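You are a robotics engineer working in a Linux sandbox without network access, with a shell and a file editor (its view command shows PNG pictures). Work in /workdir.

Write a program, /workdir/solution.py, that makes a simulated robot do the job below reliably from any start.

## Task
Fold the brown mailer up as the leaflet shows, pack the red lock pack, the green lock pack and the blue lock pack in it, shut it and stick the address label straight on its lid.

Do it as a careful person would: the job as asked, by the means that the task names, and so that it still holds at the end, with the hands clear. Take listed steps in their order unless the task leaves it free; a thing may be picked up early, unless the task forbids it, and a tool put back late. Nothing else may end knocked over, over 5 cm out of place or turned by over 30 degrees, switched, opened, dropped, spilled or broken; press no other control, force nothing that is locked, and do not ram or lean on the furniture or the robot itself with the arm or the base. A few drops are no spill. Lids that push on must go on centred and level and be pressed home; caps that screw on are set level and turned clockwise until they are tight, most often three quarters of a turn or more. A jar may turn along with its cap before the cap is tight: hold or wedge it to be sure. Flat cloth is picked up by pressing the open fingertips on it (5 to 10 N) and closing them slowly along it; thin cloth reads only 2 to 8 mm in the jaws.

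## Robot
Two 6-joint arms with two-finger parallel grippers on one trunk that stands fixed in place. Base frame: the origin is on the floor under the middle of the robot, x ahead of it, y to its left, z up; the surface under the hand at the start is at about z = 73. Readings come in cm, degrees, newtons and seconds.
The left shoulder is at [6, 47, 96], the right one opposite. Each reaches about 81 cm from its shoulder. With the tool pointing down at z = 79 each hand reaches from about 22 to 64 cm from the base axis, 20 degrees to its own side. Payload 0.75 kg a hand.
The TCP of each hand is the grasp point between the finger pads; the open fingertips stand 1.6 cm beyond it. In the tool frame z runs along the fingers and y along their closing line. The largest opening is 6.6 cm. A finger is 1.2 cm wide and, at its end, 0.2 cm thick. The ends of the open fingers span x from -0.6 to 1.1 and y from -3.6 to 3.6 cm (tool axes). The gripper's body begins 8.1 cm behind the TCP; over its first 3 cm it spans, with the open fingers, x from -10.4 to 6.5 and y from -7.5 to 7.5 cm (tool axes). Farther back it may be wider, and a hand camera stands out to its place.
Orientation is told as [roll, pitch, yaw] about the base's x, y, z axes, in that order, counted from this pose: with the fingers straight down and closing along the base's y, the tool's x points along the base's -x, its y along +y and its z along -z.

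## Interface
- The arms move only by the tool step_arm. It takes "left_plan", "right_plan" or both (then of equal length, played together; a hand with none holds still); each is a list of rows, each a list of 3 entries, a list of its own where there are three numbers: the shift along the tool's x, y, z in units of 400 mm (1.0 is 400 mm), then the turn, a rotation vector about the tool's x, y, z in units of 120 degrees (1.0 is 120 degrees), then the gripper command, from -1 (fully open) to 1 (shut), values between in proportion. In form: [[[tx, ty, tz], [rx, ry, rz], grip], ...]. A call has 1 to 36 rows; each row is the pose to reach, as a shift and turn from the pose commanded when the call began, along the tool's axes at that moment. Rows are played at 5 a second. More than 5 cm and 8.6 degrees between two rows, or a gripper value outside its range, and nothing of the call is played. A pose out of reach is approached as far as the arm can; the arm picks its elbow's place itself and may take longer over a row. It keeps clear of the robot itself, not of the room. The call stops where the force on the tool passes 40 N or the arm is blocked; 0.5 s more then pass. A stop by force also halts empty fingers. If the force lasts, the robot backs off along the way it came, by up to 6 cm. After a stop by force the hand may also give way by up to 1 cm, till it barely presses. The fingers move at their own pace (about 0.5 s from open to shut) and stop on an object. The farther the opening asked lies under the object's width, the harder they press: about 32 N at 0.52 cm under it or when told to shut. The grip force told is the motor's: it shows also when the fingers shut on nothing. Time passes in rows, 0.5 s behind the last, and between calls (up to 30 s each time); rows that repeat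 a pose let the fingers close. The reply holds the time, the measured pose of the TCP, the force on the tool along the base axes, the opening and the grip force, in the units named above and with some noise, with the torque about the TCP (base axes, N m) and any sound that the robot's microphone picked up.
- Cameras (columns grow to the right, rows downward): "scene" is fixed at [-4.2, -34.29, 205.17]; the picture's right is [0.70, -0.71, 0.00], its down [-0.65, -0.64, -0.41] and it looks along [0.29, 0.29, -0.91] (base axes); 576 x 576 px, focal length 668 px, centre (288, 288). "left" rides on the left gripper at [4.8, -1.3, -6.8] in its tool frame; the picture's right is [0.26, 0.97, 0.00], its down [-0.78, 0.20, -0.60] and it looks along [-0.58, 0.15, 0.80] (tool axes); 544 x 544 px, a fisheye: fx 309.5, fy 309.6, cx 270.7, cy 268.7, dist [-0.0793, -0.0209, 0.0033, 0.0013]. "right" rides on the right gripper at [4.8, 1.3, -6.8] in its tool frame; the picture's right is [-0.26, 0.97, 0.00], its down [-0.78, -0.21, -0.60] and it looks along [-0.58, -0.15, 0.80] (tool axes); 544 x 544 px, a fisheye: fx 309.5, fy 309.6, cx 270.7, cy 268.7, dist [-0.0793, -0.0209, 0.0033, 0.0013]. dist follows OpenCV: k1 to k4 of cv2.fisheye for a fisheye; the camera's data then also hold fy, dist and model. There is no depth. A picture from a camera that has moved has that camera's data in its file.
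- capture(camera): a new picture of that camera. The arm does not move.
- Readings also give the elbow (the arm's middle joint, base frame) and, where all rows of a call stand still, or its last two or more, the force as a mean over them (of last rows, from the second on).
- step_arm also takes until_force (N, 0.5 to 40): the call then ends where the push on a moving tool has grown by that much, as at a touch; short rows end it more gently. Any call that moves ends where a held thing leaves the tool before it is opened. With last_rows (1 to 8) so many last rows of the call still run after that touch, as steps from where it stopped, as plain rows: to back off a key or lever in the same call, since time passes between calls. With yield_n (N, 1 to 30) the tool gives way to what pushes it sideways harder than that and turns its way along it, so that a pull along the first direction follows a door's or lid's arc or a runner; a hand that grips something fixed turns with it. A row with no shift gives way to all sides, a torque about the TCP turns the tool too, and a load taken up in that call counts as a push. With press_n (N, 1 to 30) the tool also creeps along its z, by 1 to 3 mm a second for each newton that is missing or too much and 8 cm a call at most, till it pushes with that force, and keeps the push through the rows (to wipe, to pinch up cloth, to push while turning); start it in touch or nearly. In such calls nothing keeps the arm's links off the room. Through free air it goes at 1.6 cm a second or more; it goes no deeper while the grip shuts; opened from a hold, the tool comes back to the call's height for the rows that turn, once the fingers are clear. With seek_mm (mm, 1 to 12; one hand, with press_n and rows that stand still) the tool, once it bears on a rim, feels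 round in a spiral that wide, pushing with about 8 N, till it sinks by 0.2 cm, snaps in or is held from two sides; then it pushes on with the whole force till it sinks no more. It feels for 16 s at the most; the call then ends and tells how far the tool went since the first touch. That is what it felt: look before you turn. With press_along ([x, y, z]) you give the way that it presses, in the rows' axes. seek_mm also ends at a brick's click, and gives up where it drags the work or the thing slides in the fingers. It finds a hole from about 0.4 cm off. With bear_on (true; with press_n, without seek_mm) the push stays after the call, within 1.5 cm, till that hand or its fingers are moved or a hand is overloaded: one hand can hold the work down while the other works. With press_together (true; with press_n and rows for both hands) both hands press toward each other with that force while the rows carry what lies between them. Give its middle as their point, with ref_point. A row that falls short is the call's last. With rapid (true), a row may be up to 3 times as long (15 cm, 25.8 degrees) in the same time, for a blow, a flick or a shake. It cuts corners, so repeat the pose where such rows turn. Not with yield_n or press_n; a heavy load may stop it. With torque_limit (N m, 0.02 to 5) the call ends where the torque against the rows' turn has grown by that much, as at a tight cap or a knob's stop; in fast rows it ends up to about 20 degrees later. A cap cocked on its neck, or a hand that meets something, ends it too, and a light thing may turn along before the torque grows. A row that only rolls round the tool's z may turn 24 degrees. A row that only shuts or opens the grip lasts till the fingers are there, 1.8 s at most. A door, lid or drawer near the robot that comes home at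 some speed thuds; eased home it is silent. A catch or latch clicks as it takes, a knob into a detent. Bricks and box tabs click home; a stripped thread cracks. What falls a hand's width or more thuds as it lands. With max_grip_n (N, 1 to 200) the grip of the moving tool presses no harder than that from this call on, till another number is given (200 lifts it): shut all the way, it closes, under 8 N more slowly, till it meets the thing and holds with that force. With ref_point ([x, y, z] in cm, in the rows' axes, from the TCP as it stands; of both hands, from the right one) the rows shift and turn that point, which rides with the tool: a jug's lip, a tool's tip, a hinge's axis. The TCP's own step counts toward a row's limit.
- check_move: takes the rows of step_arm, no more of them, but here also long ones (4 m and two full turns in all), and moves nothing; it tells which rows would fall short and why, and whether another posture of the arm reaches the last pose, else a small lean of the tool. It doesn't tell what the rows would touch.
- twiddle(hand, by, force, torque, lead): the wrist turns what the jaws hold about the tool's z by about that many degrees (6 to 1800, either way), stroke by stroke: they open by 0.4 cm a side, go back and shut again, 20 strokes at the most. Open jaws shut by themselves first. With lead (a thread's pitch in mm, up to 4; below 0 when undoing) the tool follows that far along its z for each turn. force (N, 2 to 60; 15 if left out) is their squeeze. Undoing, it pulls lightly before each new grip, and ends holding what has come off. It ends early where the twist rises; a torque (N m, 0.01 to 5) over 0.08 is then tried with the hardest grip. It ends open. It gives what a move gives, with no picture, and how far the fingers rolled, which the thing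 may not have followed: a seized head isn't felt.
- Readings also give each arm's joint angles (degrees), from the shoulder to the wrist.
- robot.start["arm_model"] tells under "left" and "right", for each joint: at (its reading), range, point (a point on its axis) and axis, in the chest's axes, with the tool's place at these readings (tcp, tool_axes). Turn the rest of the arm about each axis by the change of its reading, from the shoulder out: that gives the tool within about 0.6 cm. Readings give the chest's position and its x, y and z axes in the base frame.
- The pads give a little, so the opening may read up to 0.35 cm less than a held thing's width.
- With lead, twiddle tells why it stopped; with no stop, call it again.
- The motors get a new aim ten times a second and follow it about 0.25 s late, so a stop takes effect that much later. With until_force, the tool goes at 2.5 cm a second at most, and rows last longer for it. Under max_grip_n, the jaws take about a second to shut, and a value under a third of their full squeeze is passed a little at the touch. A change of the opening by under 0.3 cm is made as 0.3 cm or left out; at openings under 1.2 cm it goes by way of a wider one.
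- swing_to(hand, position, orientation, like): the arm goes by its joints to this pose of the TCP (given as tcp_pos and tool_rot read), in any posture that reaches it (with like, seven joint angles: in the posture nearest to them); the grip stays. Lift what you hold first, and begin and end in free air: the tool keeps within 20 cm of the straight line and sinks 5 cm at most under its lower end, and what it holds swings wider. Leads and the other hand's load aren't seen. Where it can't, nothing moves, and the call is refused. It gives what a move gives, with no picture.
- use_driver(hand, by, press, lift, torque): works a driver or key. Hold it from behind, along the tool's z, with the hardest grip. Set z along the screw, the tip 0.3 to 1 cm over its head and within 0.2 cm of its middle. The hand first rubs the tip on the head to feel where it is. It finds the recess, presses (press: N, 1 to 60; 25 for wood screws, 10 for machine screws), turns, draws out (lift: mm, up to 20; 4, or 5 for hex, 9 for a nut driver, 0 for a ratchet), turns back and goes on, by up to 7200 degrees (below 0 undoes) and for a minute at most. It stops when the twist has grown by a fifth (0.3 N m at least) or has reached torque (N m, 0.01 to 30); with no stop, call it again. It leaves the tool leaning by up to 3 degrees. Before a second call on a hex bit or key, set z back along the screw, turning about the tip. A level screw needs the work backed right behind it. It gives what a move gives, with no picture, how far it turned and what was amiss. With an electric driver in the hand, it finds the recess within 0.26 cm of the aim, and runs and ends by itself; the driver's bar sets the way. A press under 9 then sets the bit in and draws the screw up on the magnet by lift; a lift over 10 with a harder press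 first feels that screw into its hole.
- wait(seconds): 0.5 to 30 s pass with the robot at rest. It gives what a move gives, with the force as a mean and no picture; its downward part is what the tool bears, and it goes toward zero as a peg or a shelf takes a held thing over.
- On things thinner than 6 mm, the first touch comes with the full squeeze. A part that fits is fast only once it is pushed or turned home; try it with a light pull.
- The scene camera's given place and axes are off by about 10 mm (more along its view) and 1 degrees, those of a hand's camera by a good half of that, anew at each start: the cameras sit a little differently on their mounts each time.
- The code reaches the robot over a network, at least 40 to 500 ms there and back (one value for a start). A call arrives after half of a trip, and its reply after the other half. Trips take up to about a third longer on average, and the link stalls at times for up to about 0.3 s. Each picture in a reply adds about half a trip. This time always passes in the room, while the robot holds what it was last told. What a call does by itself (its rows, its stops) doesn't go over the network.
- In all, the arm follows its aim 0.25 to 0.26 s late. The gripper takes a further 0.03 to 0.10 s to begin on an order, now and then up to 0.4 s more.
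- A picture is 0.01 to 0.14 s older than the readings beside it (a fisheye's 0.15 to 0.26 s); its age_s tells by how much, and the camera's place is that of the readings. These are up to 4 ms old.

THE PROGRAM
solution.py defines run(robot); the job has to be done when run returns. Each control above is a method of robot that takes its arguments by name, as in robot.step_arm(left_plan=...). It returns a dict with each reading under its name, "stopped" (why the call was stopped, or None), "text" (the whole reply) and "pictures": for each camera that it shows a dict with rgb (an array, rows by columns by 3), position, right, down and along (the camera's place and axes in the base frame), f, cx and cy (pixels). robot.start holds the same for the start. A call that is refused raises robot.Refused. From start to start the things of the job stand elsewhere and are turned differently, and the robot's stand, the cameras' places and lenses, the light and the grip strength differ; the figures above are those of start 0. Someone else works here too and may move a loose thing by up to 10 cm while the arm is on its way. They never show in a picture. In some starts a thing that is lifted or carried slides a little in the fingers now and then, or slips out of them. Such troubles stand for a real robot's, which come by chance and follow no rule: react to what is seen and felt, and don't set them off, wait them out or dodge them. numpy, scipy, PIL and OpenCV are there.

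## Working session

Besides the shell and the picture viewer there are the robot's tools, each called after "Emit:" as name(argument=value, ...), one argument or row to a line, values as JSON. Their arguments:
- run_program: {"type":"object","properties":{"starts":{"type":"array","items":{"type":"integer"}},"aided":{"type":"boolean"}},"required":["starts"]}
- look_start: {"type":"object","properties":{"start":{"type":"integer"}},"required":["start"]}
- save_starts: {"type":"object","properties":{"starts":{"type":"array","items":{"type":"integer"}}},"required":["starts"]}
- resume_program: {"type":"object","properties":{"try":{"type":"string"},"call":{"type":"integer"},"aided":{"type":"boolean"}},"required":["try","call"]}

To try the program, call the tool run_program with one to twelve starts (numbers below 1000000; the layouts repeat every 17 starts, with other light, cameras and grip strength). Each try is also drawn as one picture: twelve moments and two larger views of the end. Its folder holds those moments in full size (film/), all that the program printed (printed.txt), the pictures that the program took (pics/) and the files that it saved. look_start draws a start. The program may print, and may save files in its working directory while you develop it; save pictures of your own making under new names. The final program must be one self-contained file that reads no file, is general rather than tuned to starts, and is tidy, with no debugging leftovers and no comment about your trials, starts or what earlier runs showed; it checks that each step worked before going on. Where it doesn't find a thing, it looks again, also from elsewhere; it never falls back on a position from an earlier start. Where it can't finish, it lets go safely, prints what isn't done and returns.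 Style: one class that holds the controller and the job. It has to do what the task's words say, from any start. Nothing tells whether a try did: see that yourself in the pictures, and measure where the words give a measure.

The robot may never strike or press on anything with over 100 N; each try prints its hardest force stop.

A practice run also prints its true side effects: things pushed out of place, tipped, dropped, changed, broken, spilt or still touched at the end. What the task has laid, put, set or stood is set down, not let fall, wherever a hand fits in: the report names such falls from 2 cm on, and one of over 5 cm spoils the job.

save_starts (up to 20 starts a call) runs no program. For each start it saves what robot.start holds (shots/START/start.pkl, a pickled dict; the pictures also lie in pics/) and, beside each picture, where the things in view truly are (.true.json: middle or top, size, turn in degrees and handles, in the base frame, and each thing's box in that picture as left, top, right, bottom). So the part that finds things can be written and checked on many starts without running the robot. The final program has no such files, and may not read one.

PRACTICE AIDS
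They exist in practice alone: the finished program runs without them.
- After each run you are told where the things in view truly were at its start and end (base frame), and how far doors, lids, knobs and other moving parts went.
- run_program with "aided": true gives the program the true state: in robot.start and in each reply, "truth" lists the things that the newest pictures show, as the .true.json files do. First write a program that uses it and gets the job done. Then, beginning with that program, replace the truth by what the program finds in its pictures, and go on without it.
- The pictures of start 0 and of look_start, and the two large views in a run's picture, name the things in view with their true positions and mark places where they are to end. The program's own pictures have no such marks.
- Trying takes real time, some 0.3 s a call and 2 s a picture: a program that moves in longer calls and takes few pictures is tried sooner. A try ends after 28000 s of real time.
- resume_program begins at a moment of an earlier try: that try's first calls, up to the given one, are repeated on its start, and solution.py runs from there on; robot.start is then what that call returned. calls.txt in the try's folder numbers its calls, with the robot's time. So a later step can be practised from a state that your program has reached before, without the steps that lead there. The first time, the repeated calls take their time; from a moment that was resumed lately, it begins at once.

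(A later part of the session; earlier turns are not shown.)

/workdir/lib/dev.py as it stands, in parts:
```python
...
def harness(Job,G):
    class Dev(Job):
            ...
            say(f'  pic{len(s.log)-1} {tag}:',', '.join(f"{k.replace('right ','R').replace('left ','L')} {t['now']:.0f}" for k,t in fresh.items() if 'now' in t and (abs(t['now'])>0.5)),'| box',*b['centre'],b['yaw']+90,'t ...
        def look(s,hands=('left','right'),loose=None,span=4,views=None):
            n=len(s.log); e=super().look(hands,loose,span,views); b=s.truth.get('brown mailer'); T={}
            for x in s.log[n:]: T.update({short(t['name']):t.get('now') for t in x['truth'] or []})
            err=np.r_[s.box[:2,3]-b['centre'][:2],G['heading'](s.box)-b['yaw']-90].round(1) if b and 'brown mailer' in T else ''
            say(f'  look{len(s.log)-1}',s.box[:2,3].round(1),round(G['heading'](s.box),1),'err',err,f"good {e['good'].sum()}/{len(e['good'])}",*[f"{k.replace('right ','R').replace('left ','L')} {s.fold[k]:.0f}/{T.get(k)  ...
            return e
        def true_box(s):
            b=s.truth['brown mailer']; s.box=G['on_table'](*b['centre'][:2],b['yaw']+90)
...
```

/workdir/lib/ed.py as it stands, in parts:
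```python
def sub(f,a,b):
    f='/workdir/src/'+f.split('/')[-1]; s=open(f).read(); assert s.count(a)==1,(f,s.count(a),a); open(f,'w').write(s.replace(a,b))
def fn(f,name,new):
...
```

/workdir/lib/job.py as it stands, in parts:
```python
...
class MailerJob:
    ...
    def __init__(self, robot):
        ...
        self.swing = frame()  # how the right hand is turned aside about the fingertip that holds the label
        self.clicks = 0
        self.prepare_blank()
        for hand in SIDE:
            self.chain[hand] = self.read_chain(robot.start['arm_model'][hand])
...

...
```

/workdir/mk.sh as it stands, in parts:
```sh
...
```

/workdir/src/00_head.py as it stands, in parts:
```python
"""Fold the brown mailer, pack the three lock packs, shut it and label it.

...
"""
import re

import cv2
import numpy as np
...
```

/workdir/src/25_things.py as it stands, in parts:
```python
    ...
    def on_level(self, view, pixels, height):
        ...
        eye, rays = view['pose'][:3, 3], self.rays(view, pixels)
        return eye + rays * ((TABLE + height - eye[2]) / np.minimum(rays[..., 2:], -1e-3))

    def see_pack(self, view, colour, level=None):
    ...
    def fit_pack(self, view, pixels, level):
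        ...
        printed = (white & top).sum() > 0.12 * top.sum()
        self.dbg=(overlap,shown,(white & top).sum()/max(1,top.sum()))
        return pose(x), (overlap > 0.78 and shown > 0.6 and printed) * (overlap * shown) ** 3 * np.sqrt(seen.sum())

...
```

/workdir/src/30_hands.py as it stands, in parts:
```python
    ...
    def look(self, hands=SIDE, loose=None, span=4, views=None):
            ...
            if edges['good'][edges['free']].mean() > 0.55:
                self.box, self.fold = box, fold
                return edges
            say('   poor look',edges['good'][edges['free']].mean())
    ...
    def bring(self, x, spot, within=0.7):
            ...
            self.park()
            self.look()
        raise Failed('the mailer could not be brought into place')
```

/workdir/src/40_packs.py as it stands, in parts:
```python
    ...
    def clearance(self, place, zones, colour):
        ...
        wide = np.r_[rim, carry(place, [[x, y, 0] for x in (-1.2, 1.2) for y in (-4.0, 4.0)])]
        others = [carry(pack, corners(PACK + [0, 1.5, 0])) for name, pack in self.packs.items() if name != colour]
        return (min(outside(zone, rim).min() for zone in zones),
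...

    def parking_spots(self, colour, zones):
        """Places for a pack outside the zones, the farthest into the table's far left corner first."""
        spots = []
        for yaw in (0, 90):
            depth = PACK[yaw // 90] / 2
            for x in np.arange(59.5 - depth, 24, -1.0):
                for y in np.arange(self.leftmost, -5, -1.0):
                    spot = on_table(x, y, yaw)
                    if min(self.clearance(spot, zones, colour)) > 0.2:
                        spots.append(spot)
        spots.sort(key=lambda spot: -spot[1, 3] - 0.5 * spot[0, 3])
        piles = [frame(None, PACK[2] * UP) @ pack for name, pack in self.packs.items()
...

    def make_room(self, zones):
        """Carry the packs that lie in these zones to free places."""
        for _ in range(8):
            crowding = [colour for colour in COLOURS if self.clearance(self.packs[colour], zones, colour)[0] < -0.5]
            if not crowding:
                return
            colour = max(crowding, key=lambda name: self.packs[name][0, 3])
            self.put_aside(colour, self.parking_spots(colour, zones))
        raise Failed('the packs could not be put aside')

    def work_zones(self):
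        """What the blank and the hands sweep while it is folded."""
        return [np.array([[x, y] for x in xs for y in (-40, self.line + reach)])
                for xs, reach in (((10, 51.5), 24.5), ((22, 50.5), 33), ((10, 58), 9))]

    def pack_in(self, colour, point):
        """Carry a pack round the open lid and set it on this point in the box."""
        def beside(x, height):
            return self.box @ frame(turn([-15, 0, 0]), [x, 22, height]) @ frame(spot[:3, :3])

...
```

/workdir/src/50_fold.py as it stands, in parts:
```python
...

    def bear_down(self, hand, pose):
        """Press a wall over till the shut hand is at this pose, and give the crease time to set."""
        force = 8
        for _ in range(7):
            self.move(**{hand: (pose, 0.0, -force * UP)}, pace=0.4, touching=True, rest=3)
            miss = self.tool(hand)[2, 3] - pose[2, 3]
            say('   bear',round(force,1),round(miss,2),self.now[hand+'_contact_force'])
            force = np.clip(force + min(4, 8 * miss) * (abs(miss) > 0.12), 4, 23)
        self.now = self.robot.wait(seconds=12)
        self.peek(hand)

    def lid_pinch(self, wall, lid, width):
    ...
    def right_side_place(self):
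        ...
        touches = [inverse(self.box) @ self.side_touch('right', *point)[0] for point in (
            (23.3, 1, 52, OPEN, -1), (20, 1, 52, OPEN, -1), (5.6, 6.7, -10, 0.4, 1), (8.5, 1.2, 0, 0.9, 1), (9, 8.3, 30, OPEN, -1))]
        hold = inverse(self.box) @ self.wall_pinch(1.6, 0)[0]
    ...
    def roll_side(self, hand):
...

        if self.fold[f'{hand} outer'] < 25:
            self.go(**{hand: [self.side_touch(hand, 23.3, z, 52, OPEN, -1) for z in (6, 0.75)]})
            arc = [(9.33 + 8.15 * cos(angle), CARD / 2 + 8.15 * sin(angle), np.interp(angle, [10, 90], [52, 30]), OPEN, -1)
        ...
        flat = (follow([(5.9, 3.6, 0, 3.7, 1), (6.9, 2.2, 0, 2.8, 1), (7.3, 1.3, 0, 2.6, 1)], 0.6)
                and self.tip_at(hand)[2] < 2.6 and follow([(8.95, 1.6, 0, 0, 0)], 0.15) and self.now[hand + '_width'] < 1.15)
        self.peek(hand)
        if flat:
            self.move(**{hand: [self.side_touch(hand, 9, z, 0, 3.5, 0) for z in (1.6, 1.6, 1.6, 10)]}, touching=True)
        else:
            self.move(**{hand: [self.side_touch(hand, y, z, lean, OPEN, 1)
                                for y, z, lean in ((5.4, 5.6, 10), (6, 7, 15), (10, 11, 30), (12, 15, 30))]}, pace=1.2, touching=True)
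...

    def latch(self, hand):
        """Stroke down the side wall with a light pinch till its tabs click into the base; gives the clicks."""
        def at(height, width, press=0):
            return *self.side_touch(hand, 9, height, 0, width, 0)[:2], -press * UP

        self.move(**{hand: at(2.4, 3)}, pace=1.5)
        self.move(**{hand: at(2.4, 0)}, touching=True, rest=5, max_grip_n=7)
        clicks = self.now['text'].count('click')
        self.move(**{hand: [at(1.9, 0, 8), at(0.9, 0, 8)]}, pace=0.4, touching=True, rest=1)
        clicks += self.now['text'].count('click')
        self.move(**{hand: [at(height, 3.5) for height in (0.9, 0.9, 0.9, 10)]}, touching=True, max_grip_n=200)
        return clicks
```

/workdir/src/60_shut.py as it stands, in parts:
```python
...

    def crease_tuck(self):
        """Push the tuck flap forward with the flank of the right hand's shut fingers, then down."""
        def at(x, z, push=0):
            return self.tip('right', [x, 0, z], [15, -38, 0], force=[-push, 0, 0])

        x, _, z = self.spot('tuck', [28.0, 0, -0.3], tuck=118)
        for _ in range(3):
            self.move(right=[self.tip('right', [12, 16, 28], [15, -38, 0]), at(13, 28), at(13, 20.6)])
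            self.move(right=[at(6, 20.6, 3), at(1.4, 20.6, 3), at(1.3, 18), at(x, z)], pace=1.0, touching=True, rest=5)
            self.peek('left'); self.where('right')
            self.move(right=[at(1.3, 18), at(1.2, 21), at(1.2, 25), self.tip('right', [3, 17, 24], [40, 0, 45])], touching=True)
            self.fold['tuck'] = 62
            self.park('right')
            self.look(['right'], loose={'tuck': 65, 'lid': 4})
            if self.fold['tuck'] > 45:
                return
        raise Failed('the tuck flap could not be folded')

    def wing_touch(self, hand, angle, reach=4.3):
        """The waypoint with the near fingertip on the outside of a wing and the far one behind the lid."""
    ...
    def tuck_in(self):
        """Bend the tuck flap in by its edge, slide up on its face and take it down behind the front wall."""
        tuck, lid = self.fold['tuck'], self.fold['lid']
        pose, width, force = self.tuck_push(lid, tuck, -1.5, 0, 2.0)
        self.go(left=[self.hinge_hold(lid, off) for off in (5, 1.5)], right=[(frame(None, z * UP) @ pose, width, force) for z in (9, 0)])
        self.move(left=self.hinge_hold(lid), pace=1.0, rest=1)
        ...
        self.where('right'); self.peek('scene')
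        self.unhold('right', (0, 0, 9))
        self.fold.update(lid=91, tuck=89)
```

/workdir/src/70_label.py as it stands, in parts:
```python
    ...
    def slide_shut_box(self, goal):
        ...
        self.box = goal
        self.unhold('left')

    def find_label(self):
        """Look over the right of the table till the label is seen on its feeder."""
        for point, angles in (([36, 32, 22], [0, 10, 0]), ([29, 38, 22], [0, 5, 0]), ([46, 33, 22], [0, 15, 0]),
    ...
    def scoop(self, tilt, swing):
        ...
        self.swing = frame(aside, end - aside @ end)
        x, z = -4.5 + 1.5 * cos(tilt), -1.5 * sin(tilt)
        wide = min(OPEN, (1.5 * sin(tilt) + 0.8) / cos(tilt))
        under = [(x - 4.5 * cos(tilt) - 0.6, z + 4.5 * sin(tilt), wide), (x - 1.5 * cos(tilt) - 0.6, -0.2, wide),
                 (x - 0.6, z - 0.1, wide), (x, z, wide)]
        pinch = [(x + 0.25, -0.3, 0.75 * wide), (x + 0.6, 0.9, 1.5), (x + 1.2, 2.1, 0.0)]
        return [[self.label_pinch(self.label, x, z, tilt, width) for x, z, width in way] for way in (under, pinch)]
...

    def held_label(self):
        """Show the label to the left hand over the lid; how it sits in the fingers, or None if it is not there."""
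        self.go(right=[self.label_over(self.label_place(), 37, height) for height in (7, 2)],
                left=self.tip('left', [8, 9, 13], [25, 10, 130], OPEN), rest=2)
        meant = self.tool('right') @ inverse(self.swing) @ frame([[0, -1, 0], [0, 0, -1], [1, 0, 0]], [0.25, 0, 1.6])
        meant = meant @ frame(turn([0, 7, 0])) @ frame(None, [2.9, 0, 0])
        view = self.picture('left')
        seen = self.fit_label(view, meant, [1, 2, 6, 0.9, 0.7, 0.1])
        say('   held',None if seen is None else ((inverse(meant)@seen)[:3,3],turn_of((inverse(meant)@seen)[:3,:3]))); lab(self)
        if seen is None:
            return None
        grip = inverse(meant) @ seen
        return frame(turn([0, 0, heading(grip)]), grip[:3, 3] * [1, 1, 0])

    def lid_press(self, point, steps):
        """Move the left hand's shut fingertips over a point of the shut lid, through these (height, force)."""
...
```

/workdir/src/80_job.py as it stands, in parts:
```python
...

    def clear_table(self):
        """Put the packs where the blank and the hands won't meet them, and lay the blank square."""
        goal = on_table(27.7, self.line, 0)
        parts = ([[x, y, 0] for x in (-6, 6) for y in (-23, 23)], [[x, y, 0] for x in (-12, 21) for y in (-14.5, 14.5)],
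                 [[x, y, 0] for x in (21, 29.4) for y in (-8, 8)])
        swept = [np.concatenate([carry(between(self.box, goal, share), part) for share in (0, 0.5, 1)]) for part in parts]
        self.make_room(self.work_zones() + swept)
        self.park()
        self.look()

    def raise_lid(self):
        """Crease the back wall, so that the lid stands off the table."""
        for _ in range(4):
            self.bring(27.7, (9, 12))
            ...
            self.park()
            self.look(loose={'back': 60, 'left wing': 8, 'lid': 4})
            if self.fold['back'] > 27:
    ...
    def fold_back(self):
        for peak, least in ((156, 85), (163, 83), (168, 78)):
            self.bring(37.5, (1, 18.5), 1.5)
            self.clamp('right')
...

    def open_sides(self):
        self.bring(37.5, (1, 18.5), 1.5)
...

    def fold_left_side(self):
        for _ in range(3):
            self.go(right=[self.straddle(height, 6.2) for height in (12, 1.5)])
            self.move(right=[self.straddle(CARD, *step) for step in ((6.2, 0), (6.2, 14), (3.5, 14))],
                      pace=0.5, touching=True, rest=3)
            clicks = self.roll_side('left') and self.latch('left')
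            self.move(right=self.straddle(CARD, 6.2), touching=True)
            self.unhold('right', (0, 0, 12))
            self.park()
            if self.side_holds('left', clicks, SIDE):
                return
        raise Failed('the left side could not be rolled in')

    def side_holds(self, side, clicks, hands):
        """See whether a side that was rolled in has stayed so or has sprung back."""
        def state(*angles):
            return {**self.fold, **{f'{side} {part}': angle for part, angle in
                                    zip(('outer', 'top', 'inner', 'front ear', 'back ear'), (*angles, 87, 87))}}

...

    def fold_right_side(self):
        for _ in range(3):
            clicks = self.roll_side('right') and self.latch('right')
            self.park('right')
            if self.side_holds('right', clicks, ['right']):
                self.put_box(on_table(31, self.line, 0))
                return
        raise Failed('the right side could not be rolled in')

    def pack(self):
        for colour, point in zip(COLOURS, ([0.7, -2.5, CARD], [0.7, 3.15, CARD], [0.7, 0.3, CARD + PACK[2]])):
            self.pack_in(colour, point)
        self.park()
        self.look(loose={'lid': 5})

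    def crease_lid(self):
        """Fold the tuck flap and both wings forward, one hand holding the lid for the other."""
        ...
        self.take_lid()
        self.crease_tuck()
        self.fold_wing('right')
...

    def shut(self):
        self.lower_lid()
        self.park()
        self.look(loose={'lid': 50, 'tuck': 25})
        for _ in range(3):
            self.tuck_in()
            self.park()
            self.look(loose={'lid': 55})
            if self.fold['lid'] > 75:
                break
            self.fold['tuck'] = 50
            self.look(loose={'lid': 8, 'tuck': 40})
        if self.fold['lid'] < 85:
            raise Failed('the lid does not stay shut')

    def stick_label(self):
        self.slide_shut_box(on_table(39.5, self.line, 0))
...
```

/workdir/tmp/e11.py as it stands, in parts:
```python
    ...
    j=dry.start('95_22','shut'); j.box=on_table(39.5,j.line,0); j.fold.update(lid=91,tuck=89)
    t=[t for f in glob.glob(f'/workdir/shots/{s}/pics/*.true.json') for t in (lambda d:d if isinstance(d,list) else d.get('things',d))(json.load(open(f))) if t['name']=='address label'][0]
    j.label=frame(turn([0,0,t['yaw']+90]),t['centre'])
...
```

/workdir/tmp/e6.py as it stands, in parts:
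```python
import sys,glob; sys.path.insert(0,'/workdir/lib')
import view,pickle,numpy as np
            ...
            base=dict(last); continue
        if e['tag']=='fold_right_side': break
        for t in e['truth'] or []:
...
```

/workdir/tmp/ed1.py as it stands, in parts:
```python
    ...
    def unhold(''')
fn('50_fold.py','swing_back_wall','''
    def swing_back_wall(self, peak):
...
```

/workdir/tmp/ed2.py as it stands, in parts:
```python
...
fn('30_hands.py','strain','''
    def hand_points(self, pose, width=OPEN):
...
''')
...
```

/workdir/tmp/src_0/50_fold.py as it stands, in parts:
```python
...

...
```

```bash
cd /workdir; cat > tmp/ed3.py <<'EOF'
import sys,re; sys.path.insert(0,'/workdir/lib')
from ed import *
# ---- label
sub('70_label.py','''        x, z = -4.5 + 1.5 * cos(tilt), -1.5 * sin(tilt)
        wide = min(OPEN, (1.5 * sin(tilt) + 0.8) / cos(tilt))
''','''        z = -min(2 * sin(tilt), OPEN * cos(tilt) - 0.1)
        x, wide = -4.4 - z * cos(tilt) / sin(tilt), min(OPEN, (0.5 - z) / cos(tilt))
''')
sub('70_label.py',"(x - 4.5 * cos(tilt) - 0.6, z + 4.5 * sin(tilt), wide), (x - 1.5 * cos(tilt) - 0.6, -0.2, wide),\n                 (x - 0.6, z - 0.1, wide), (x, z, wide)]",
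 "(x - 5 * cos(tilt) - 0.9, z + 5 * sin(tilt), wide), (-5.3, -0.2, wide), (x - 0.9, z - 0.1, wide), (x, z, wide)]")
sub('70_label.py',"(x + 0.25, -0.3, 0.75 * wide), (x + 0.6, 0.9, 1.5), (x + 1.2, 2.1, 0.0)","(x + 0.2, -0.5, 0.75 * wide), (x + 0.5, 0.7, 1.5), (x + 1.0, 1.9, 0.0)")
fn('70_label.py','held_label','''
    def held_label(self):
        """Show the label to the left hand over the lid; how it sits in the fingers, or None if it is not there."""
        self.go(right=[self.label_over(self.label_place(), 37, height) for height in (7, 2)])
        meant = self.tool('right') @ inverse(self.swing) @ frame([[0, -1, 0], [0, 0, -1], [1, 0, 0]], [0.25, 0, 1.6])
        meant = meant @ frame(turn([0, 7, 0])) @ frame(None, [2.9, 0, 0])
        for point, angles in (([4, 6, 17], [15, 10, 110]), ([8, 9, 13], [25, 10, 130])):
            self.move(left=self.tip('left', point, angles, OPEN), rest=2)
            seen = self.fit_label(self.picture('left'), meant, [1, 2, 6, 0.9, 0.7, 0.1])
            say('   held',None if seen is None else ((inverse(meant)@seen)[:3,3],turn_of((inverse(meant)@seen)[:3,:3]))); lab(self)
            if seen is not None:
                grip = inverse(meant) @ seen
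                return frame(turn([0, 0, heading(grip)]), grip[:3, 3] * [1, 1, 0])
        return None
''')
sub('70_label.py',"        self.unhold('left')\n        self.park()\n","        self.unhold('left')\n        self.park('left')\n        self.park('right')\n")
# ---- look with the free hands
fn('30_hands.py','look','''
    def free_views(self):
        """New pictures from the hands that neither hold nor press anything."""
        return [self.picture(hand) for hand in SIDE if self.width[hand] > OPEN - 0.1 and not self.force[hand].any()]

    def look(self, loose=None, views=None):
        """Follow the box and its loose creases (name: how far off it may be) in new pictures."""
        loose = loose or {}
        for wide in (False, True, True):
            views, box, fold = views or self.free_views(), self.box, dict(self.fold)
            for reach, grain in [(12, 2.0)] * wide + [(4, 1.0)]:
                box = self.search(views, fold, box, reach, np.arange(-2, 2.1, 0.5 / grain) * reach * grain, grain)
                for name in loose:
                    fold[name] = self.scan(views, box, fold, name, loose[name]) if loose[name] > 9 else fold[name]
            box, fold, _, edges = self.track(views, box, fold, {name: min(span, 12) for name, span in loose.items()})
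            if edges['good'][edges['free']].mean() > 0.55:
                self.box, self.fold, self.edges = box, fold, edges
                return
            say('   poor look',edges['good'][edges['free']].mean())
            if wide:
                self.park(*[view['hand'] for view in views])
                views = None
        raise Failed('the mailer was lost from sight')
'''.replace("self.box, self.fold, self.edges = box, fold, edges","self.box, self.fold = box, fold\n                say('   edges',edges['good'].sum(),len(edges['good']))"))
for f in ('40_packs.py','50_fold.py','60_shut.py','70_label.py','80_job.py'):
    p='/workdir/src/'+f; s=open(p).read()
    s=re.sub(r"self\.look\(\[(?:'right'|hand)\](?:, )?","self.look(",s).replace("self.look(loose={","self.look({"); open(p,'w').write(s)
# ---- sides
sub('50_fold.py',"self.side_touch(hand, 23.3, z, 52, OPEN, -1) for z in (6, 0.75)","self.side_touch(hand, 24.6, z, 52, OPEN, -1) for z in (6, 0.75)")
sub('50_fold.py',"(23.3, 1, 52, OPEN, -1), (20, 1,","(24.6, 1, 52, OPEN, -1), (20, 1,")
sub('50_fold.py','''and follow([(8.95, 1.6, 0, 0, 0)], 0.15) and self.now[hand + '_width'] < 1.15)
        self.peek(hand)
        if flat:
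            self.move(**{hand: [self.side_touch(hand, 9, z, 0, 3.5, 0) for z in (1.6, 1.6, 1.6, 10)]}, touching=True)
        else:
''','''and follow([(8.95, 1.6, 0, 0, 0)], 0.15)
                and 0.6 < self.now[hand + '_width'] < 1.15)
        self.peek(hand)
        if not flat:
''')
fn('50_fold.py','latch','''
    def latch(self, hand):
        """Stroke down the pinched side wall, with a light grip that grows, till both its tabs have clicked into the base."""
        def at(height, width, press=0):
            return *self.side_touch(hand, 9, height, 0, width, 0)[:2], -press * UP

        for squeeze in (7, 10, 13, 16):
            if self.clicks > 1:
                break
            self.move(**{hand: [at(height, 1.7) for height in (1.6, 1.6, 1.6, 3)]}, pace=1.0, touching=True)
            self.move(**{hand: at(3, 0)}, touching=True, rest=5, max_grip_n=squeeze)
            self.move(**{hand: [at(2.5, 0, 8), at(0.9, 0, 8)]}, pace=0.4, touching=True, rest=1)
            self.where(hand,0,f'latch {squeeze}'); self.peek(hand)
        self.move(**{hand: [at(height, 3.5) for height in (1.2, 1.2, 1.2, 10)]}, touching=True, max_grip_n=200)
''')
sub('50_fold.py','''        if self.fold[f'{hand} outer'] < 25:
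''','''        self.clicks = 0
        if self.fold[f'{hand} outer'] < 25:
''')
fn('80_job.py','open_sides','''
    def open_side(self, hand):
        self.open_flap(hand, f'{hand} inner', 12.5, 0, (-0.8, 22.55), 6.25, 44, pitch=-6, spin=180, gap=0.45)

    def open_sides(self):
        self.bring(37.5, (1, 18.5), 1.5)
        for hand in SIDE:
            self.open_side(hand)
''')
fn('80_job.py','fold_left_side','''
    def fold_left_side(self):
        for _ in range(4):
            if self.fold['left inner'] < 10:
                self.open_side('left')
            self.go(right=[self.straddle(height, 6.2) for height in (12, 1.5)])
            self.move(right=[self.straddle(CARD, *step) for step in ((6.2, 0), (6.2, 14), (3.5, 14))],
                      pace=0.5, touching=True, rest=3)
            self.look({'lid': 5, 'left inner': 4})
            if self.roll_side('left'):
                self.latch('left')
            self.move(right=self.straddle(CARD, 6.2), touching=True)
            self.unhold('right', (0, 0, 12))
            self.park()
            if self.side_holds('left'):
                return
        raise Failed('the left side could not be rolled in')
''')
fn('80_job.py','side_holds','''
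    def side_holds(self, side):
        """See whether a side that was rolled in has stayed so, has sprung back or was missed."""
        def state(*angles):
            return {**self.fold, **{f'{side} {part}': angle for part, angle in
                                    zip(('outer', 'top', 'inner', 'front ear', 'back ear'), (*angles, 87, 87))}}

        views = self.free_views()
        states = [{**state(90, 81, 98), 'front': 90, 'back': 89}, state(50, 35, 65), self.fold]
        fits = [self.track(views, self.box, fold, {'lid': 5})[3]['good'].mean() for fold in states]
        say('   side',side,'clicks',self.clicks,np.round(fits,2))
        fits[0] += 0.06 if self.clicks else -0.12
        best = int(np.argmax(fits))
        self.fold = states[best]
        loose = {'lid': 5, 'right inner': 5, 'right front ear': 5, 'right back ear': 5} if side == 'left' else {'lid': 5}
        if best:
            loose.update({f'{side} outer': 45, f'{side} top': 8, f'{side} inner': 30, 'back': 5})
        self.look(loose, views)
        return best == 0
''')
fn('80_job.py','fold_right_side','''
    def fold_right_side(self):
        for _ in range(4):
            if self.fold['right inner'] < 10:
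                self.open_side('right')
            if self.roll_side('right'):
                self.latch('right')
            self.park('right')
            if self.side_holds('right'):
                self.put_box(on_table(32, self.line, 0))
                return
        raise Failed('the right side could not be rolled in')
''')
sub('80_job.py','''        for peak, least in ((156, 85), (163, 83), (168, 78)):
            self.bring(37.5, (1, 18.5), 1.5)''','''        for peak, least in ((163, 84), (167, 82), (169, 78)):
            self.bring(29.5, (1, 18.5), 1.5)''')
fn('50_fold.py','bear_down','''
    def bear_down(self, hand, pose):
        """Press a wall over till the shut hand is at this pose, and give the crease time to set."""
        for force in (8, 12, 16, 20, 24):
            self.move(**{hand: (pose, 0.0, -force * UP)}, pace=0.4, touching=True, rest=3)
            say('   bear',force,round(self.tool(hand)[2, 3] - pose[2, 3],2),self.now[hand+'_contact_force'])
            if self.tool(hand)[2, 3] < pose[2, 3] + 0.15:
                break
        self.now = self.robot.wait(seconds=14)
        self.peek(hand)
''')
# ---- shutting
fn('60_shut.py','crease_tuck','''
    def crease_tuck(self):
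        """Push the tuck flap forward with the flank of the right hand's shut fingers, then down."""
        def at(x, z, push=0):
            return self.tip('right', [x, -1, z], [15, -38, 0], force=[-push, 0, 0])

        for ahead in (0, 1.0, 1.6):
            arc = [at(x - ahead, z, push) for x, z, push in ((1.5, 20.5, 3), (1.0, 19.3, 3), (0.8, 18, 3), (1.0, 16.6, 2), (1.6, 15.8, 0))]
            self.move(right=[self.tip('right', [12, 16, 28], [15, -38, 0]), at(13, 28), at(13, 20.6)])
            self.move(right=[at(6, 20.6, 3)] + arc, pace=1.0, touching=True, rest=5)
            self.peek('left'); self.where('right')
            folded = apart(self.tool('right'), self.aimed('right'))[0] < 1.4
            self.move(right=[at(0.9, 18), at(1.0, 21), at(1.2, 25), self.tip('right', [3, 17, 24], [40, 0, 45])], touching=True)
            self.park('right')
            if folded:
                self.fold['tuck'] = 60
                return
        raise Failed('the tuck flap could not be folded')
''')
sub('60_shut.py','''and take it down behind the front wall."""''','''and take it down behind the front wall.

        Gives whether the lid was felt to go home.
        """''')
sub('60_shut.py','''        self.unhold('right', (0, 0, 9))
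        self.fold.update(lid=91, tuck=89)''','''        if self.tip_at('right')[2] > 7.0:
            self.move(right=self.lid_push(90, press=22), touching=True, rest=8)
        home = 5.7 < self.tip_at('right')[2] < 7.0
        self.unhold('right', (0, 0, 9))
        self.fold.update(lid=91, tuck=89)
        return home''')
fn('80_job.py','crease_lid','''
    def square_box(self):
        """Bring the open box back in front of the robot if it has strayed."""
        if not self.near(on_table(32, self.line, 0), 2.0, 8):
            self.grasp_box()
            self.put_box(on_table(32, self.line, 0))

    def crease_lid(self):
        """Fold the tuck flap and both wings forward, one hand holding the lid for the other."""
        self.square_box()
        self.take_lid()
        self.crease_tuck()
        self.fold_wing('right')
        self.move(left=[self.lid_touch('left', 0, y, 0, width, 0) for y, width in ((6.5, 0), (6.5, 5), (6.5, 5), (17, 5))], touching=True)
        self.fold_wing('left')
        hands = SIDE
        for _ in range(3):
            self.move(**{hand: self.leave_wing(hand) for hand in hands}, pace=1.2, touching=True)
            self.fold['lid'] = -10
            self.park()
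            self.look({'lid': 30, 'tuck': 45, 'left wing': 40, 'right wing': 40})
            hands = [hand for hand in SIDE if self.fold[f'{hand} wing'] < 72] or ['left'] * int(self.fold['tuck'] < 42)
            if not hands:
                return
            for hand in hands:
                self.fold_wing(hand)
            if hands == ['left'] and self.fold['tuck'] < 42:
                self.crease_tuck()
        raise Failed('the flaps of the lid do not stay folded')
''')
fn('80_job.py','shut','''
    def shut(self):
        self.lower_lid()
        self.park()
        self.look({'lid': 50, 'tuck': 25})
        for _ in range(4):
            home = self.tuck_in()
            self.park()
            self.look({'lid': 55})
            if home and self.fold['lid'] > 72:
                self.fold['lid'] = 91
                return
            self.fold['tuck'] = 55
            self.look({'lid': 8, 'tuck': 40})
        raise Failed('the lid does not stay shut')
''')
sub('25_things.py',"        self.dbg=(overlap,shown,(white & top).sum()/max(1,top.sum()))\n","")
s=open('/workdir/lib/dev.py').read()
s=s.replace("def look(s,hands=('left','right'),loose=None,span=4,views=None):\n            n=len(s.log); e=super().look(hands,loose,span,views);","def look(s,loose=None,views=None):\n            n=len(s.log)-len(views or []); super().look(loose,views);")
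s=s.replace(""",f"good {e['good'].sum()}/{len(e['good'])}",""",",").replace("            return e\n        def true_box","        def true_box")
open('/workdir/lib/dev.py','w').write(s)
EOF
python3 tmp/ed3.py && ./mk.sh && grep -n "look(" src/*.py | grep -v "look({\|look()" ; python3 tmp/e6.py | cut -c1-250
```

```text
src/30_hands.py:38:    def look(self, loose=None, views=None):
src/80_job.py:116:        self.look(loose, views)
094_start18 leftmost 27.6 box [26.  3.] 21 {'r': (43, 15, 97), 'g': (31, 28, -60), 'b': (52, 28, 76)} -> {'r': (57, 20, 73, -90), 'g': (57, 20, 75, 90), 'b': (57, 28, 73, 90)}
094_start20 leftmost 20.4 box [ 27. -12.] 24 {'r': (32, 10, -20), 'g': (29, 20, 111), 'b': (56, 14, 128)} -> {'r': (57, 20, 75, 90), 'g': (57, 20, 77, -90), 'b': (57, 20, 73, 90)} 45:fold_front r[59.8, 14.4, 76.0] 45:fold_front g[60.5, 12.5, 78.0] 45
094_start24 leftmost 23.3 box [31. -5.] 38 {'r': (29, 18, -11), 'g': (47, 23, 13), 'b': (51, 11, 33)} -> {'r': (57, 23, 77, -90), 'g': (57, 23, 75, -90), 'b': (57, 23, 73, -90)}
094_start27 leftmost 17.6 box [ 30. -12.] 10 {'r': (28, 18, 72), 'g': (41, 15, -23), 'b': (64, 17, 150)} -> {'r': (54, 18, 75, 90), 'g': (54, 18, 73, 90), 'b': (64, 17, 73, 150)}
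094_start28 leftmost 32.3 box [27.  9.] -14 {'b': (59, 32, 8), 'r': (54, 19, 29), 'g': (26, 32, 82)} -> {'b': (59, 32, 73, 8), 'r': (56, 24, 73, 90), 'g': (56, 16, 73, 90)} 24:clear_table g[52.3, 16.5, 74.2] 28:clear_table g[52.8, 16.1, 74.0]
094_start30 leftmost 22.6 box [24. -6.] 8 {'r': (21, 23, 103), 'g': (31, 22, 15), 'b': (40, 22, -3)} -> {'r': (57, 15, 75, -90), 'g': (57, 15, 73, 90), 'b': (56, 23, 73, 90)}
095_start1 leftmost 27.7 box [26.  3.] 21 {'r': (43, 16, 97), 'g': (31, 28, 120), 'b': (52, 28, 76)} -> {'r': (57, 20, 73, -90), 'g': (57, 20, 75, -90), 'b': (57, 28, 73, 90)}
095_start11 leftmost 32.1 box [27.  9.] -14 {'b': (59, 32, -173), 'r': (54, 19, 29), 'g': (27, 32, 82)} -> {'b': (59, 32, 73, -173), 'r': (56, 24, 73, 90), 'g': (56, 16, 73, 90)} 21:clear_table g[52.6, 16.6, 74.2] 25:clear_table g[53.1, 16.2, 74.0]
095_start14 leftmost 20.9 box [26. -6.] -9 {'g': (41, 21, 111), 'r': (46, 11, -148), 'b': (58, 20, -40)} -> {'g': (58, 20, 77, 140), 'r': (58, 20, 75, 140), 'b': (58, 20, 73, -40)} 34:fold_front r[60.7, 14.1, 76.0] 34:fold_front g[59.6, 13.4, 78.0] 3
095_start19 leftmost 28.5 box [24. -5.] -2 {'r': (39, 19, 103), 'g': (52, 22, -176), 'b': (36, 29, 18)} -> {'r': (56, 21, 73, 90), 'g': (57, 29, 73, 90), 'b': (56, 21, 75, 90)} 32:fold_front r[55.9, 14.5, 74.0] 32:fold_front b[56.0, 14.8, 76.0]
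095_start22 leftmost 31.0 box [26.  4.] 18 {'g': (39, 31, 26), 'b': (48, 21, 30), 'r': (28, 30, 5)} -> {'g': (56, 23, 73, 90), 'b': (57, 31, 73, 90), 'r': (56, 23, 75, 90)}
095_start23 leftmost 28.2 box [27. -3.] -6 {'r': (33, 27, 165), 'b': (50, 14, 54), 'g': (60, 28, 123)} -> {'r': (57, 15, 73, -90), 'b': (54, 23, 73, 90), 'g': (60, 28, 73, 123)}
095_start26 leftmost 25.5 box [30.  0.] 23 {'g': (50, 15, 87), 'b': (57, 16, 83), 'r': (32, 26, 96)} -> {'g': (56, 26, 75, 90), 'b': (56, 26, 73, 90), 'r': (56, 26, 77, 90)} 36:fold_front r[58.2, 18.3, 78.0] 36:fold_front g[57.4, 19.1, 76.0] 36:fold_
095_start29 leftmost 27.9 box [31. -3.] -17 {'g': (41, 25, 106), 'b': (53, 18, 83), 'r': (30, 28, 105)} -> {'g': (56, 20, 73, 90), 'b': (57, 28, 73, 90), 'r': (56, 20, 75, 90)}
095_start3 leftmost 20.3 box [ 27. -12.] 24 {'r': (32, 10, -19), 'g': (29, 20, -69), 'b': (56, 14, -49)} -> {'r': (56, 14, 75, -49), 'g': (56, 14, 77, 131), 'b': (56, 14, 73, -49)} 33:fold_front g[58.4, 6.7, 74.0]
095_start7 leftmost 29.4 box [31. -5.] 38 {'g': (47, 23, 11), 'r': (31, 29, 5), 'b': (51, 11, 33)} -> {'g': (56, 21, 73, 90), 'r': (56, 21, 75, 90), 'b': (57, 29, 73, 90)}Traceback (most recent call last):
  File "/workdir/tmp/e6.py", line 6, in <module>
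    M={m[2]['stage']:m[2] for m in pickle.load(open(d+'/marks.pkl','rb'))}
                                               ~~~~^^^^^^^^^^^^^^^^^^^^^
FileNotFoundError: [Errno 2] No such file or directory: '/workdir/runs/095_start8/marks.pkl'
```

```bash
cd /workdir; cat > tmp/ed4.py <<'EOF'
import sys,re; sys.path.insert(0,'/workdir/lib')
from ed import *
sub('40_packs.py',"corners(PACK + [0, 1.5, 0])","corners(PACK + [0, 0.8, 0])")
fn('40_packs.py','parking_spots','''
    def parking_spots(self, colour, zones):
        """Places for a pack outside the zones: from the table's far left corner on, or else on the leftmost pack."""
        places = (on_table(x, y, 0) for x in np.arange(55.8, 24, -2.0) for y in np.arange(self.leftmost, 0, -0.5))
        spots = list(islice((place for place in places if min(self.clearance(place, zones, colour)) > 0.1), 4))
        piles = [frame(None, PACK[2] * UP) @ pack for name, pack in self.packs.items()
                 if name != colour and self.clearance(pack, zones, name)[0] > -0.5 and pack[2, 3] < TABLE + 1
                 and pack[0, 3] < 61 and self.covered(name) in (None, colour)]
        piles.sort(key=lambda pile: -pile[1, 3])
        return [spot @ frame(turn([0, 0, yaw])) for spot in spots or piles[:1] for yaw in (0, 180)]
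''')
fn('40_packs.py','make_room','''
    def make_room(self, zones):
        """Carry the packs out of these zones, and line up those that waste room beyond them."""
        def crowds(colour):
            return self.clearance(self.packs[colour], zones, colour)[0] < -0.5

        def wastes(colour):
            x, y, _ = carry(self.packs[colour], corners(PACK)).min(0)
            spots = self.parking_spots(colour, zones)
            return 48 < x < 58.5 and spots and spots[0][2, 3] < TABLE + 1 and y < spots[0][1, 3] - 3.6

        for _ in range(8):
            if not any(map(crowds, COLOURS)):
                return
            colours = [colour for colour in COLOURS[::-1] if crowds(colour) or wastes(colour)]
            colour = max(colours, key=lambda name: max(44, self.packs[name][0, 3]))
            self.put_aside(colour, self.parking_spots(colour, zones))
        raise Failed('the packs could not be put aside')
''')
sub('00_head.py',"import re\n","import re\nfrom itertools import islice\n")
EOF
python3 tmp/ed4.py && ./mk.sh; cat > tmp/e15.py <<'EOF'
import sys,json,glob,time; sys.path.insert(0,'/workdir/lib')
import dry
from dry import *
for s in range(17):
    j=dry.start('95_22','survey')
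    T={t['name']:t for f in glob.glob(f'/workdir/shots/{s}/pics/*.true.json') for t in (lambda d:d if isinstance(d,list) else d.get('things',d))(json.load(open(f)))}
    j.packs={c:on_table(*T[c+' lock pack']['centre'][:2],T[c+' lock pack']['yaw']+90) for c in COLOURS}
    b=T['brown mailer']; j.box=on_table(*b['centre'][:2],b['yaw']+90)
    j.leftmost=max(p[1,3] for p in j.packs.values()); j.line=min(1,j.leftmost-19.5); out=[]
    def put(c,spots):
        g,goal=j.choose_grasp(j.packs[c],spots); st=[round(j.strain('left',j.pack_grasp(p,*g)[0]),1) for p in (j.packs[c],goal)]
        lf=[round(float(np.minimum(P[:,0]-60.5-0.3*(P[:,2]-73),20-P[:,1]).max()),1) for p in (j.packs[c],goal) for P in [j.hand_points(j.pack_grasp(p,*g)[0])]]
        out.append(f"{c[0]}{j.packs[c][:2,3].round().astype(int)}>{goal[:3,3].round(1)}{heading(goal):.0f} {g} st{max(st)} lf{max(lf)}"); j.packs[c]=goal
    j.put_aside=put; j.park=lambda *a:None; t0=time.time()
    j.clear_table(); print(s,round(j.leftmost),'|'.join(out),'stay',[(c[0],*p[:2,3].round().astype(int).tolist()) for c,p in j.packs.items() if not any(o[0]==c[0] for o in out)],round(time.time()-t0,1))
EOF
python3 tmp/e15.py
```

```text
0 27 b[50 16]>[55.8 27.2 73. ]0 (180, 0) st0.0 lf-4.2|g[34 27]>[55.8 20.2 73. ]0 (180, 0) st0.0 lf-1.1|r[24 25]>[55.8 13.2 73. ]180 (0, 25) st0.0 lf-4.5 stay [] 0.7Traceback (most recent call last):
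  File "/workdir/tmp/e15.py", line 15, in <module>
    j.clear_table(); print(s,round(j.leftmost),'|'.join(out),'stay',[(c[0],*p[:2,3].round().astype(int).tolist()) for c,p in j.packs.items() if not any(o[0]==c[0] for o in out)],round(time.time()-t0,1))
    ~~~~~~~~~~~~~^^
  File "/workdir/lib/job.py", line 1721, in clear_table
    self.make_room(self.work_zones() + swept)
    ~~~~~~~~~~~~~~^^^^^^^^^^^^^^^^^^^^^^^^^^^
  File "/workdir/lib/job.py", line 1114, in make_room
    self.put_aside(colour, self.parking_spots(colour, zones))
    ~~~~~~~~~~~~~~^^^^^^^^^^^^^^^^^^^^^^^^^^^^^^^^^^^^^^^^^^^
  File "/workdir/tmp/e15.py", line 11, in put
    g,goal=j.choose_grasp(j.packs[c],spots); st=[round(j.strain('left',j.pack_grasp(p,*g)[0]),1) for p in (j.packs[c],goal)]
           ~~~~~~~~~~~~~~^^^^^^^^^^^^^^^^^^
  File "/workdir/lib/job.py", line 996, in choose_grasp
    return min(options, key=lambda option: option[0])[1:]
           ~~~^^^^^^^^^^^^^^^^^^^^^^^^^^^^^^^^^^^^^^^
ValueError: min() iterable argument is empty
```

```bash
cd /workdir; sed -i 's/^    j.clear_table(); print/    try: j.clear_table()\n    except Exception as e: print("EXC",e)\n    print/' tmp/e15.py; python3 tmp/e15.py
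```

```text
0 27 b[50 16]>[55.8 27.2 73. ]0 (180, 0) st0.0 lf-4.2|g[34 27]>[55.8 20.2 73. ]0 (180, 0) st0.0 lf-1.1|r[24 25]>[55.8 13.2 73. ]180 (0, 25) st0.0 lf-4.5 stay [] 0.7
EXC min() iterable argument is empty
1 28 b[52 28]>[55.8 27.7 73. ]0 (180, 0) st0.0 lf-4.3|g[31 28]>[55.8 27.7 75. ]0 (180, 0) st0.0 lf-4.7 stay [('r', 43, 16)] 1.2
2 29 g[52 22]>[55.8 28.6 73. ]0 (180, 0) st0.0 lf-4.4|b[36 29]>[55.8 21.6 73. ]0 (180, 0) st0.0 lf-1.1|r[39 19]>[55.8 14.6 73. ]0 (180, 0) st0.0 lf-1.1 stay [] 0.2
3 21 b[57 14]>[55.8 20.9 73. ]180 (0, 12) st0.0 lf-0.9|g[29 21]>[55.8 13.9 73. ]0 (180, 0) st0.0 lf-1.1|r[32 11]>[55.8 20.9 75. ]180 (0, 0) st0.0 lf-1.7 stay [] 0.9
4 27 b[46 15]>[55.8 26.7 73. ]0 (180, 0) st0.0 lf-3.7|g[38 25]>[55.8 19.7 73. ]0 (180, 0) st0.0 lf-1.1|r[26 27]>[55.8 12.7 73. ]180 (0, 12) st0.0 lf-3.3 stay [] 0.7
5 31 b[48 22]>[55.8 31.  73. ]0 (0, 0) st0.0 lf-4.5|g[39 31]>[55.8 24.  73. ]0 (180, 0) st0.0 lf-1.1|r[28 30]>[55.8 31.  75. ]0 (0, 0) st0.0 lf-4.8 stay [] 0.7
6 28 g[60 28]>[55.8 28.5 73. ]180 (0, 25) st0.0 lf-5.0|b[52 14]>[55.8 21.5 73. ]0 (180, 0) st0.0 lf-0.8|r[33 27]>[55.8 14.5 73. ]0 (180, 0) st0.0 lf-1.1 stay [] 0.3
EXC min() iterable argument is empty
7 23 b[51 11]>[55.8 23.3 73. ]0 (180, 0) st0.0 lf-1.1|g[46 23]>[55.8 23.3 75. ]0 (180, 0) st0.0 lf-1.7 stay [('r', 28, 18)] 1.0
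8 24 b[48 14]>[55.8 24.  73. ]0 (180, 0) st0.0 lf-1.1|r[32 23]>[55.8 17.  73. ]0 (180, 0) st0.0 lf-1.1 stay [('g', 64, 24)] 0.1
EXC min() iterable argument is empty
9 26 b[57 16]>[55.8 25.9 73. ]0 (180, -25) st0.0 lf1.4|g[50 16]>[55.8 25.9 75. ]0 (180, 0) st0.0 lf-2.9 stay [('r', 32, 26)] 1.1
10 18 g[42 16]>[55.8 16.7 73. ]0 (180, 0) st0.0 lf-1.1|r[28 18]>[55.8 16.7 75. ]180 (0, 12) st0.0 lf-3.9 stay [('b', 64, 18)] 0.5
11 32 r[53 19]>[55.8 24.5 73. ]0 (180, 0) st0.0 lf-1.5|g[26 32]>[55.8 16.  73. ]0 (180, -35) st1.4 lf-4.6 stay [('b', 58, 32)] 0.3
12 26 b[52 18]>[55.8 26.5 73. ]0 (180, 0) st0.0 lf-3.3|g[41 25]>[55.8 19.5 73. ]0 (180, 0) st0.0 lf-1.1|r[30 26]>[55.8 26.5 75. ]0 (180, 0) st0.0 lf-3.5 stay [] 0.7
13 23 b[41 22]>[55.8 22.8 73. ]0 (180, 0) st0.0 lf-1.1|g[31 22]>[55.8 15.8 73. ]180 (0, 0) st0.0 lf-1.1|r[21 23]>[55.8 22.8 75. ]0 (180, -25) st5.2 lf-5.1 stay [] 0.6
14 21 b[58 20]>[55.8 20.6 73. ]180 (0, 25) st0.0 lf-2.1|r[46 10]>[55.8 13.6 73. ]0 (180, 0) st0.2 lf-1.1|g[41 21]>[55.8 20.6 75. ]180 (0, 0) st0.0 lf-1.7 stay [] 1.0
EXC min() iterable argument is empty
15 19 b[56 18]>[55.8 18.6 73. ]0 (180, 0) st0.0 lf0.9|g[46 19]>[55.8 18.6 75. ]0 (180, 0) st0.0 lf-1.7 stay [('r', 27, 17)] 0.9
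16 25 g[52 20]>[55.8 25.1 73. ]0 (180, 0) st0.0 lf-2.1|b[38 21]>[55.8 18.1 73. ]0 (180, 0) st0.0 lf-1.1|r[26 25]>[55.8 25.1 75. ]0 (180, -12) st0.0 lf-3.9 stay [] 0.7
```

```bash
cd /workdir; cat > tmp/ed5.py <<'EOF'
import sys,re; sys.path.insert(0,'/workdir/lib')
from ed import *
fn('40_packs.py','parking_spots','''
    def parking_spots(self, colour, zones):
        """Places for a pack outside the zones: from the table's far left corner on, or else on another pack."""
        places = (on_table(x, y, 0) for x in np.arange(55.8, 24, -2.0) for y in np.arange(self.leftmost, 0, -0.5))
        spots = list(islice((place for place in places if min(self.clearance(place, zones, colour)) > 0.1), 4))
        piles = [frame(None, PACK[2] * UP) @ pack for name, pack in self.packs.items()
                 if name != colour and self.clearance(pack, zones, name)[0] > -0.5 and self.covered(name) in (None, colour)]
        piles.sort(key=lambda pile: 10 * pile[2, 3] - pile[1, 3] + 5 * max(0, pile[0, 3] - 58))
        return [spot @ frame(turn([0, 0, yaw])) for spot in spots or piles[:1] for yaw in (0, 180)]
''')
fn('40_packs.py','make_room','''
    def make_room(self, zones, later=()):
        """Carry the packs out of these zones, to places that the later zones spare too.

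        Packs that lie badly on the far side, where they all go, are lined up first.
        """
        def crowds(colour, areas):
            return self.clearance(self.packs[colour], areas, colour)[0] < -0.5

        def blocks(colour):
            x, y, _ = carry(self.packs[colour], corners(PACK)).min(0)
            spots = self.parking_spots(colour, all_zones) if 42 < x < 58.5 else []
            return spots and (crowds(colour, all_zones) or spots[0][2, 3] < TABLE + 1 and y < spots[0][1, 3] - 3.6)

        all_zones = [*zones, *later]
        for _ in range(8):
            if not any(crowds(colour, zones) for colour in COLOURS):
                return
            colours = [colour for colour in COLOURS[::-1] if crowds(colour, zones) or blocks(colour)]
            colour = max(colours, key=lambda name: max(44, self.packs[name][0, 3]))
            self.put_aside(colour, self.parking_spots(colour, all_zones))
        raise Failed('the packs could not be put aside')
''')
fn('80_job.py','clear_table','''
    def clear_table(self):
        """Put the packs where the blank and the hands won't meet them, and lay the blank square."""
        goal = on_table(27.7, self.line, 0)
        parts = ([(-6, 23), (6, 23)], [(-12.2, 14.5), (21, 14)], [(21, 8.2), (28, 7.8), (29.4, 5.8)])
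        swept = [np.concatenate([carry(between(self.box, goal, share), [[x, s * y, 0] for x, y in part for s in (1, -1)])
                                 for share in (0, 0.5, 1)]) for part in parts]
        for zones, later in ((swept, self.work_zones()), (self.work_zones(), [])):
            self.make_room(zones, later)
            self.park()
            self.look()
            self.bring(27.7, (9, 12))
''')
EOF
python3 tmp/ed5.py && ./mk.sh; sed -i "s/j.park=lambda \*a:None;/j.park=lambda *a:None; j.bring=lambda *a:out.append('DRAG');/" tmp/e15.py; python3 tmp/e15.py
```

```text
0 27 b[50 16]>[55.8 27.2 73. ]0 (180, 0) st0.0 lf-4.2|r[24 25]>[55.8 20.2 73. ]180 (0, 25) st0.0 lf-4.5|DRAG|g[34 27]>[55.8 13.2 73. ]0 (180, -12) st0.0 lf-3.3|DRAG stay [] 0.5
1 28 b[52 28]>[55.8 27.7 73. ]0 (180, 0) st0.0 lf-4.3|g[31 28]>[55.8 20.7 73. ]0 (180, 0) st0.0 lf-1.1|r[43 16]>[55.8 27.7 75. ]0 (180, 0) st0.0 lf-4.7|DRAG|DRAG stay [] 1.2
2 29 DRAG|g[52 22]>[55.8 28.6 73. ]0 (180, 0) st0.0 lf-4.4|b[36 29]>[55.8 21.6 73. ]0 (180, 0) st0.0 lf-1.1|r[39 19]>[55.8 14.6 73. ]0 (180, 0) st0.0 lf-1.1|DRAG stay [] 0.2
3 21 b[57 14]>[55.8 20.9 73. ]180 (0, 12) st0.0 lf-0.9|g[29 21]>[55.8 13.9 73. ]0 (180, 0) st0.0 lf-1.1|r[32 11]>[55.8 20.9 75. ]180 (0, 0) st0.0 lf-1.7|DRAG|DRAG stay [] 1.0
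4 27 b[46 15]>[55.8 26.7 73. ]0 (180, 0) st0.0 lf-3.7|g[38 25]>[55.8 19.7 73. ]0 (180, 0) st0.0 lf-1.1|DRAG|r[26 27]>[55.8 12.7 73. ]180 (0, 12) st0.0 lf-3.3|DRAG stay [] 0.6
5 31 b[48 22]>[55.8 31.  73. ]0 (0, 0) st0.0 lf-4.5|r[28 30]>[55.8 24.  73. ]180 (0, 0) st0.0 lf-1.1|DRAG|g[39 31]>[55.8 17.  73. ]0 (180, 0) st0.0 lf-1.1|DRAG stay [] 0.2
6 28 DRAG|g[60 28]>[55.8 28.5 73. ]180 (0, 25) st0.0 lf-5.0|b[52 14]>[55.8 21.5 73. ]0 (180, 0) st0.0 lf-0.8|r[33 27]>[55.8 14.5 73. ]0 (180, 0) st0.0 lf-1.1|DRAG stay [] 0.3
7 23 b[51 11]>[55.8 23.3 73. ]0 (180, 0) st0.0 lf-1.1|g[46 23]>[55.8 23.3 75. ]0 (180, 0) st0.0 lf-1.7|r[28 18]>[55.8 23.3 77. ]0 (180, 12) st0.0 lf-0.3|DRAG|DRAG stay [] 1.3
8 24 b[48 14]>[55.8 24.  73. ]0 (180, 0) st0.0 lf-1.1|r[32 23]>[55.8 17.  73. ]0 (180, 0) st0.0 lf-1.1|DRAG|DRAG stay [('g', 64, 24)] 0.1
9 26 b[57 16]>[55.8 25.9 73. ]0 (180, -25) st0.0 lf1.4|g[50 16]>[55.8 25.9 75. ]0 (180, 0) st0.0 lf-2.9|r[32 26]>[55.8 25.9 77. ]0 (180, 0) st0.0 lf-2.9|DRAG|DRAG stay [] 1.2
10 18 r[28 18]>[55.8 16.7 73. ]180 (0, 12) st0.0 lf-3.3|DRAG|g[42 16]>[55.8 16.7 75. ]180 (0, 0) st0.0 lf-1.7|DRAG stay [('b', 64, 18)] 0.3
11 32 r[53 19]>[55.8 24.5 73. ]0 (180, 0) st0.0 lf-1.5|g[26 32]>[55.8 16.  73. ]0 (180, -35) st1.4 lf-4.6|DRAG|DRAG stay [('b', 58, 32)] 0.3
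12 26 DRAG|b[52 18]>[55.8 26.5 73. ]0 (180, 0) st0.0 lf-3.3|g[41 25]>[55.8 19.5 73. ]0 (180, 0) st0.0 lf-1.1|r[30 26]>[55.8 26.5 75. ]0 (180, 0) st0.0 lf-3.5|DRAG stay [] 0.5
13 23 g[31 22]>[55.8 22.8 73. ]180 (0, 0) st0.0 lf-1.1|r[21 23]>[55.8 14.8 73. ]0 (180, -25) st5.2 lf-4.5|DRAG|b[41 22]>[55.8 22.8 75. ]180 (0, 0) st0.0 lf-1.7|DRAG stay [] 0.6
14 21 b[58 20]>[55.8 20.6 73. ]180 (0, 25) st0.0 lf-2.1|r[46 10]>[55.8 13.6 73. ]0 (180, 0) st0.2 lf-1.1|DRAG|g[41 21]>[55.8 20.6 75. ]180 (0, 0) st0.0 lf-1.7|DRAG stay [] 0.8
15 19 b[56 18]>[55.8 18.6 73. ]0 (180, 0) st0.0 lf0.9|g[46 19]>[55.8 18.6 75. ]0 (180, 0) st0.0 lf-1.7|r[27 17]>[55.8 18.6 77. ]0 (180, -35) st1.3 lf-5.8|DRAG|DRAG stay [] 1.3
16 25 g[52 20]>[55.8 25.1 73. ]0 (180, 0) st0.0 lf-2.1|b[38 21]>[55.8 18.1 73. ]0 (180, 0) st0.0 lf-1.1|r[26 25]>[55.8 25.1 75. ]0 (180, -12) st0.0 lf-3.9|DRAG|DRAG stay [] 0.6
```

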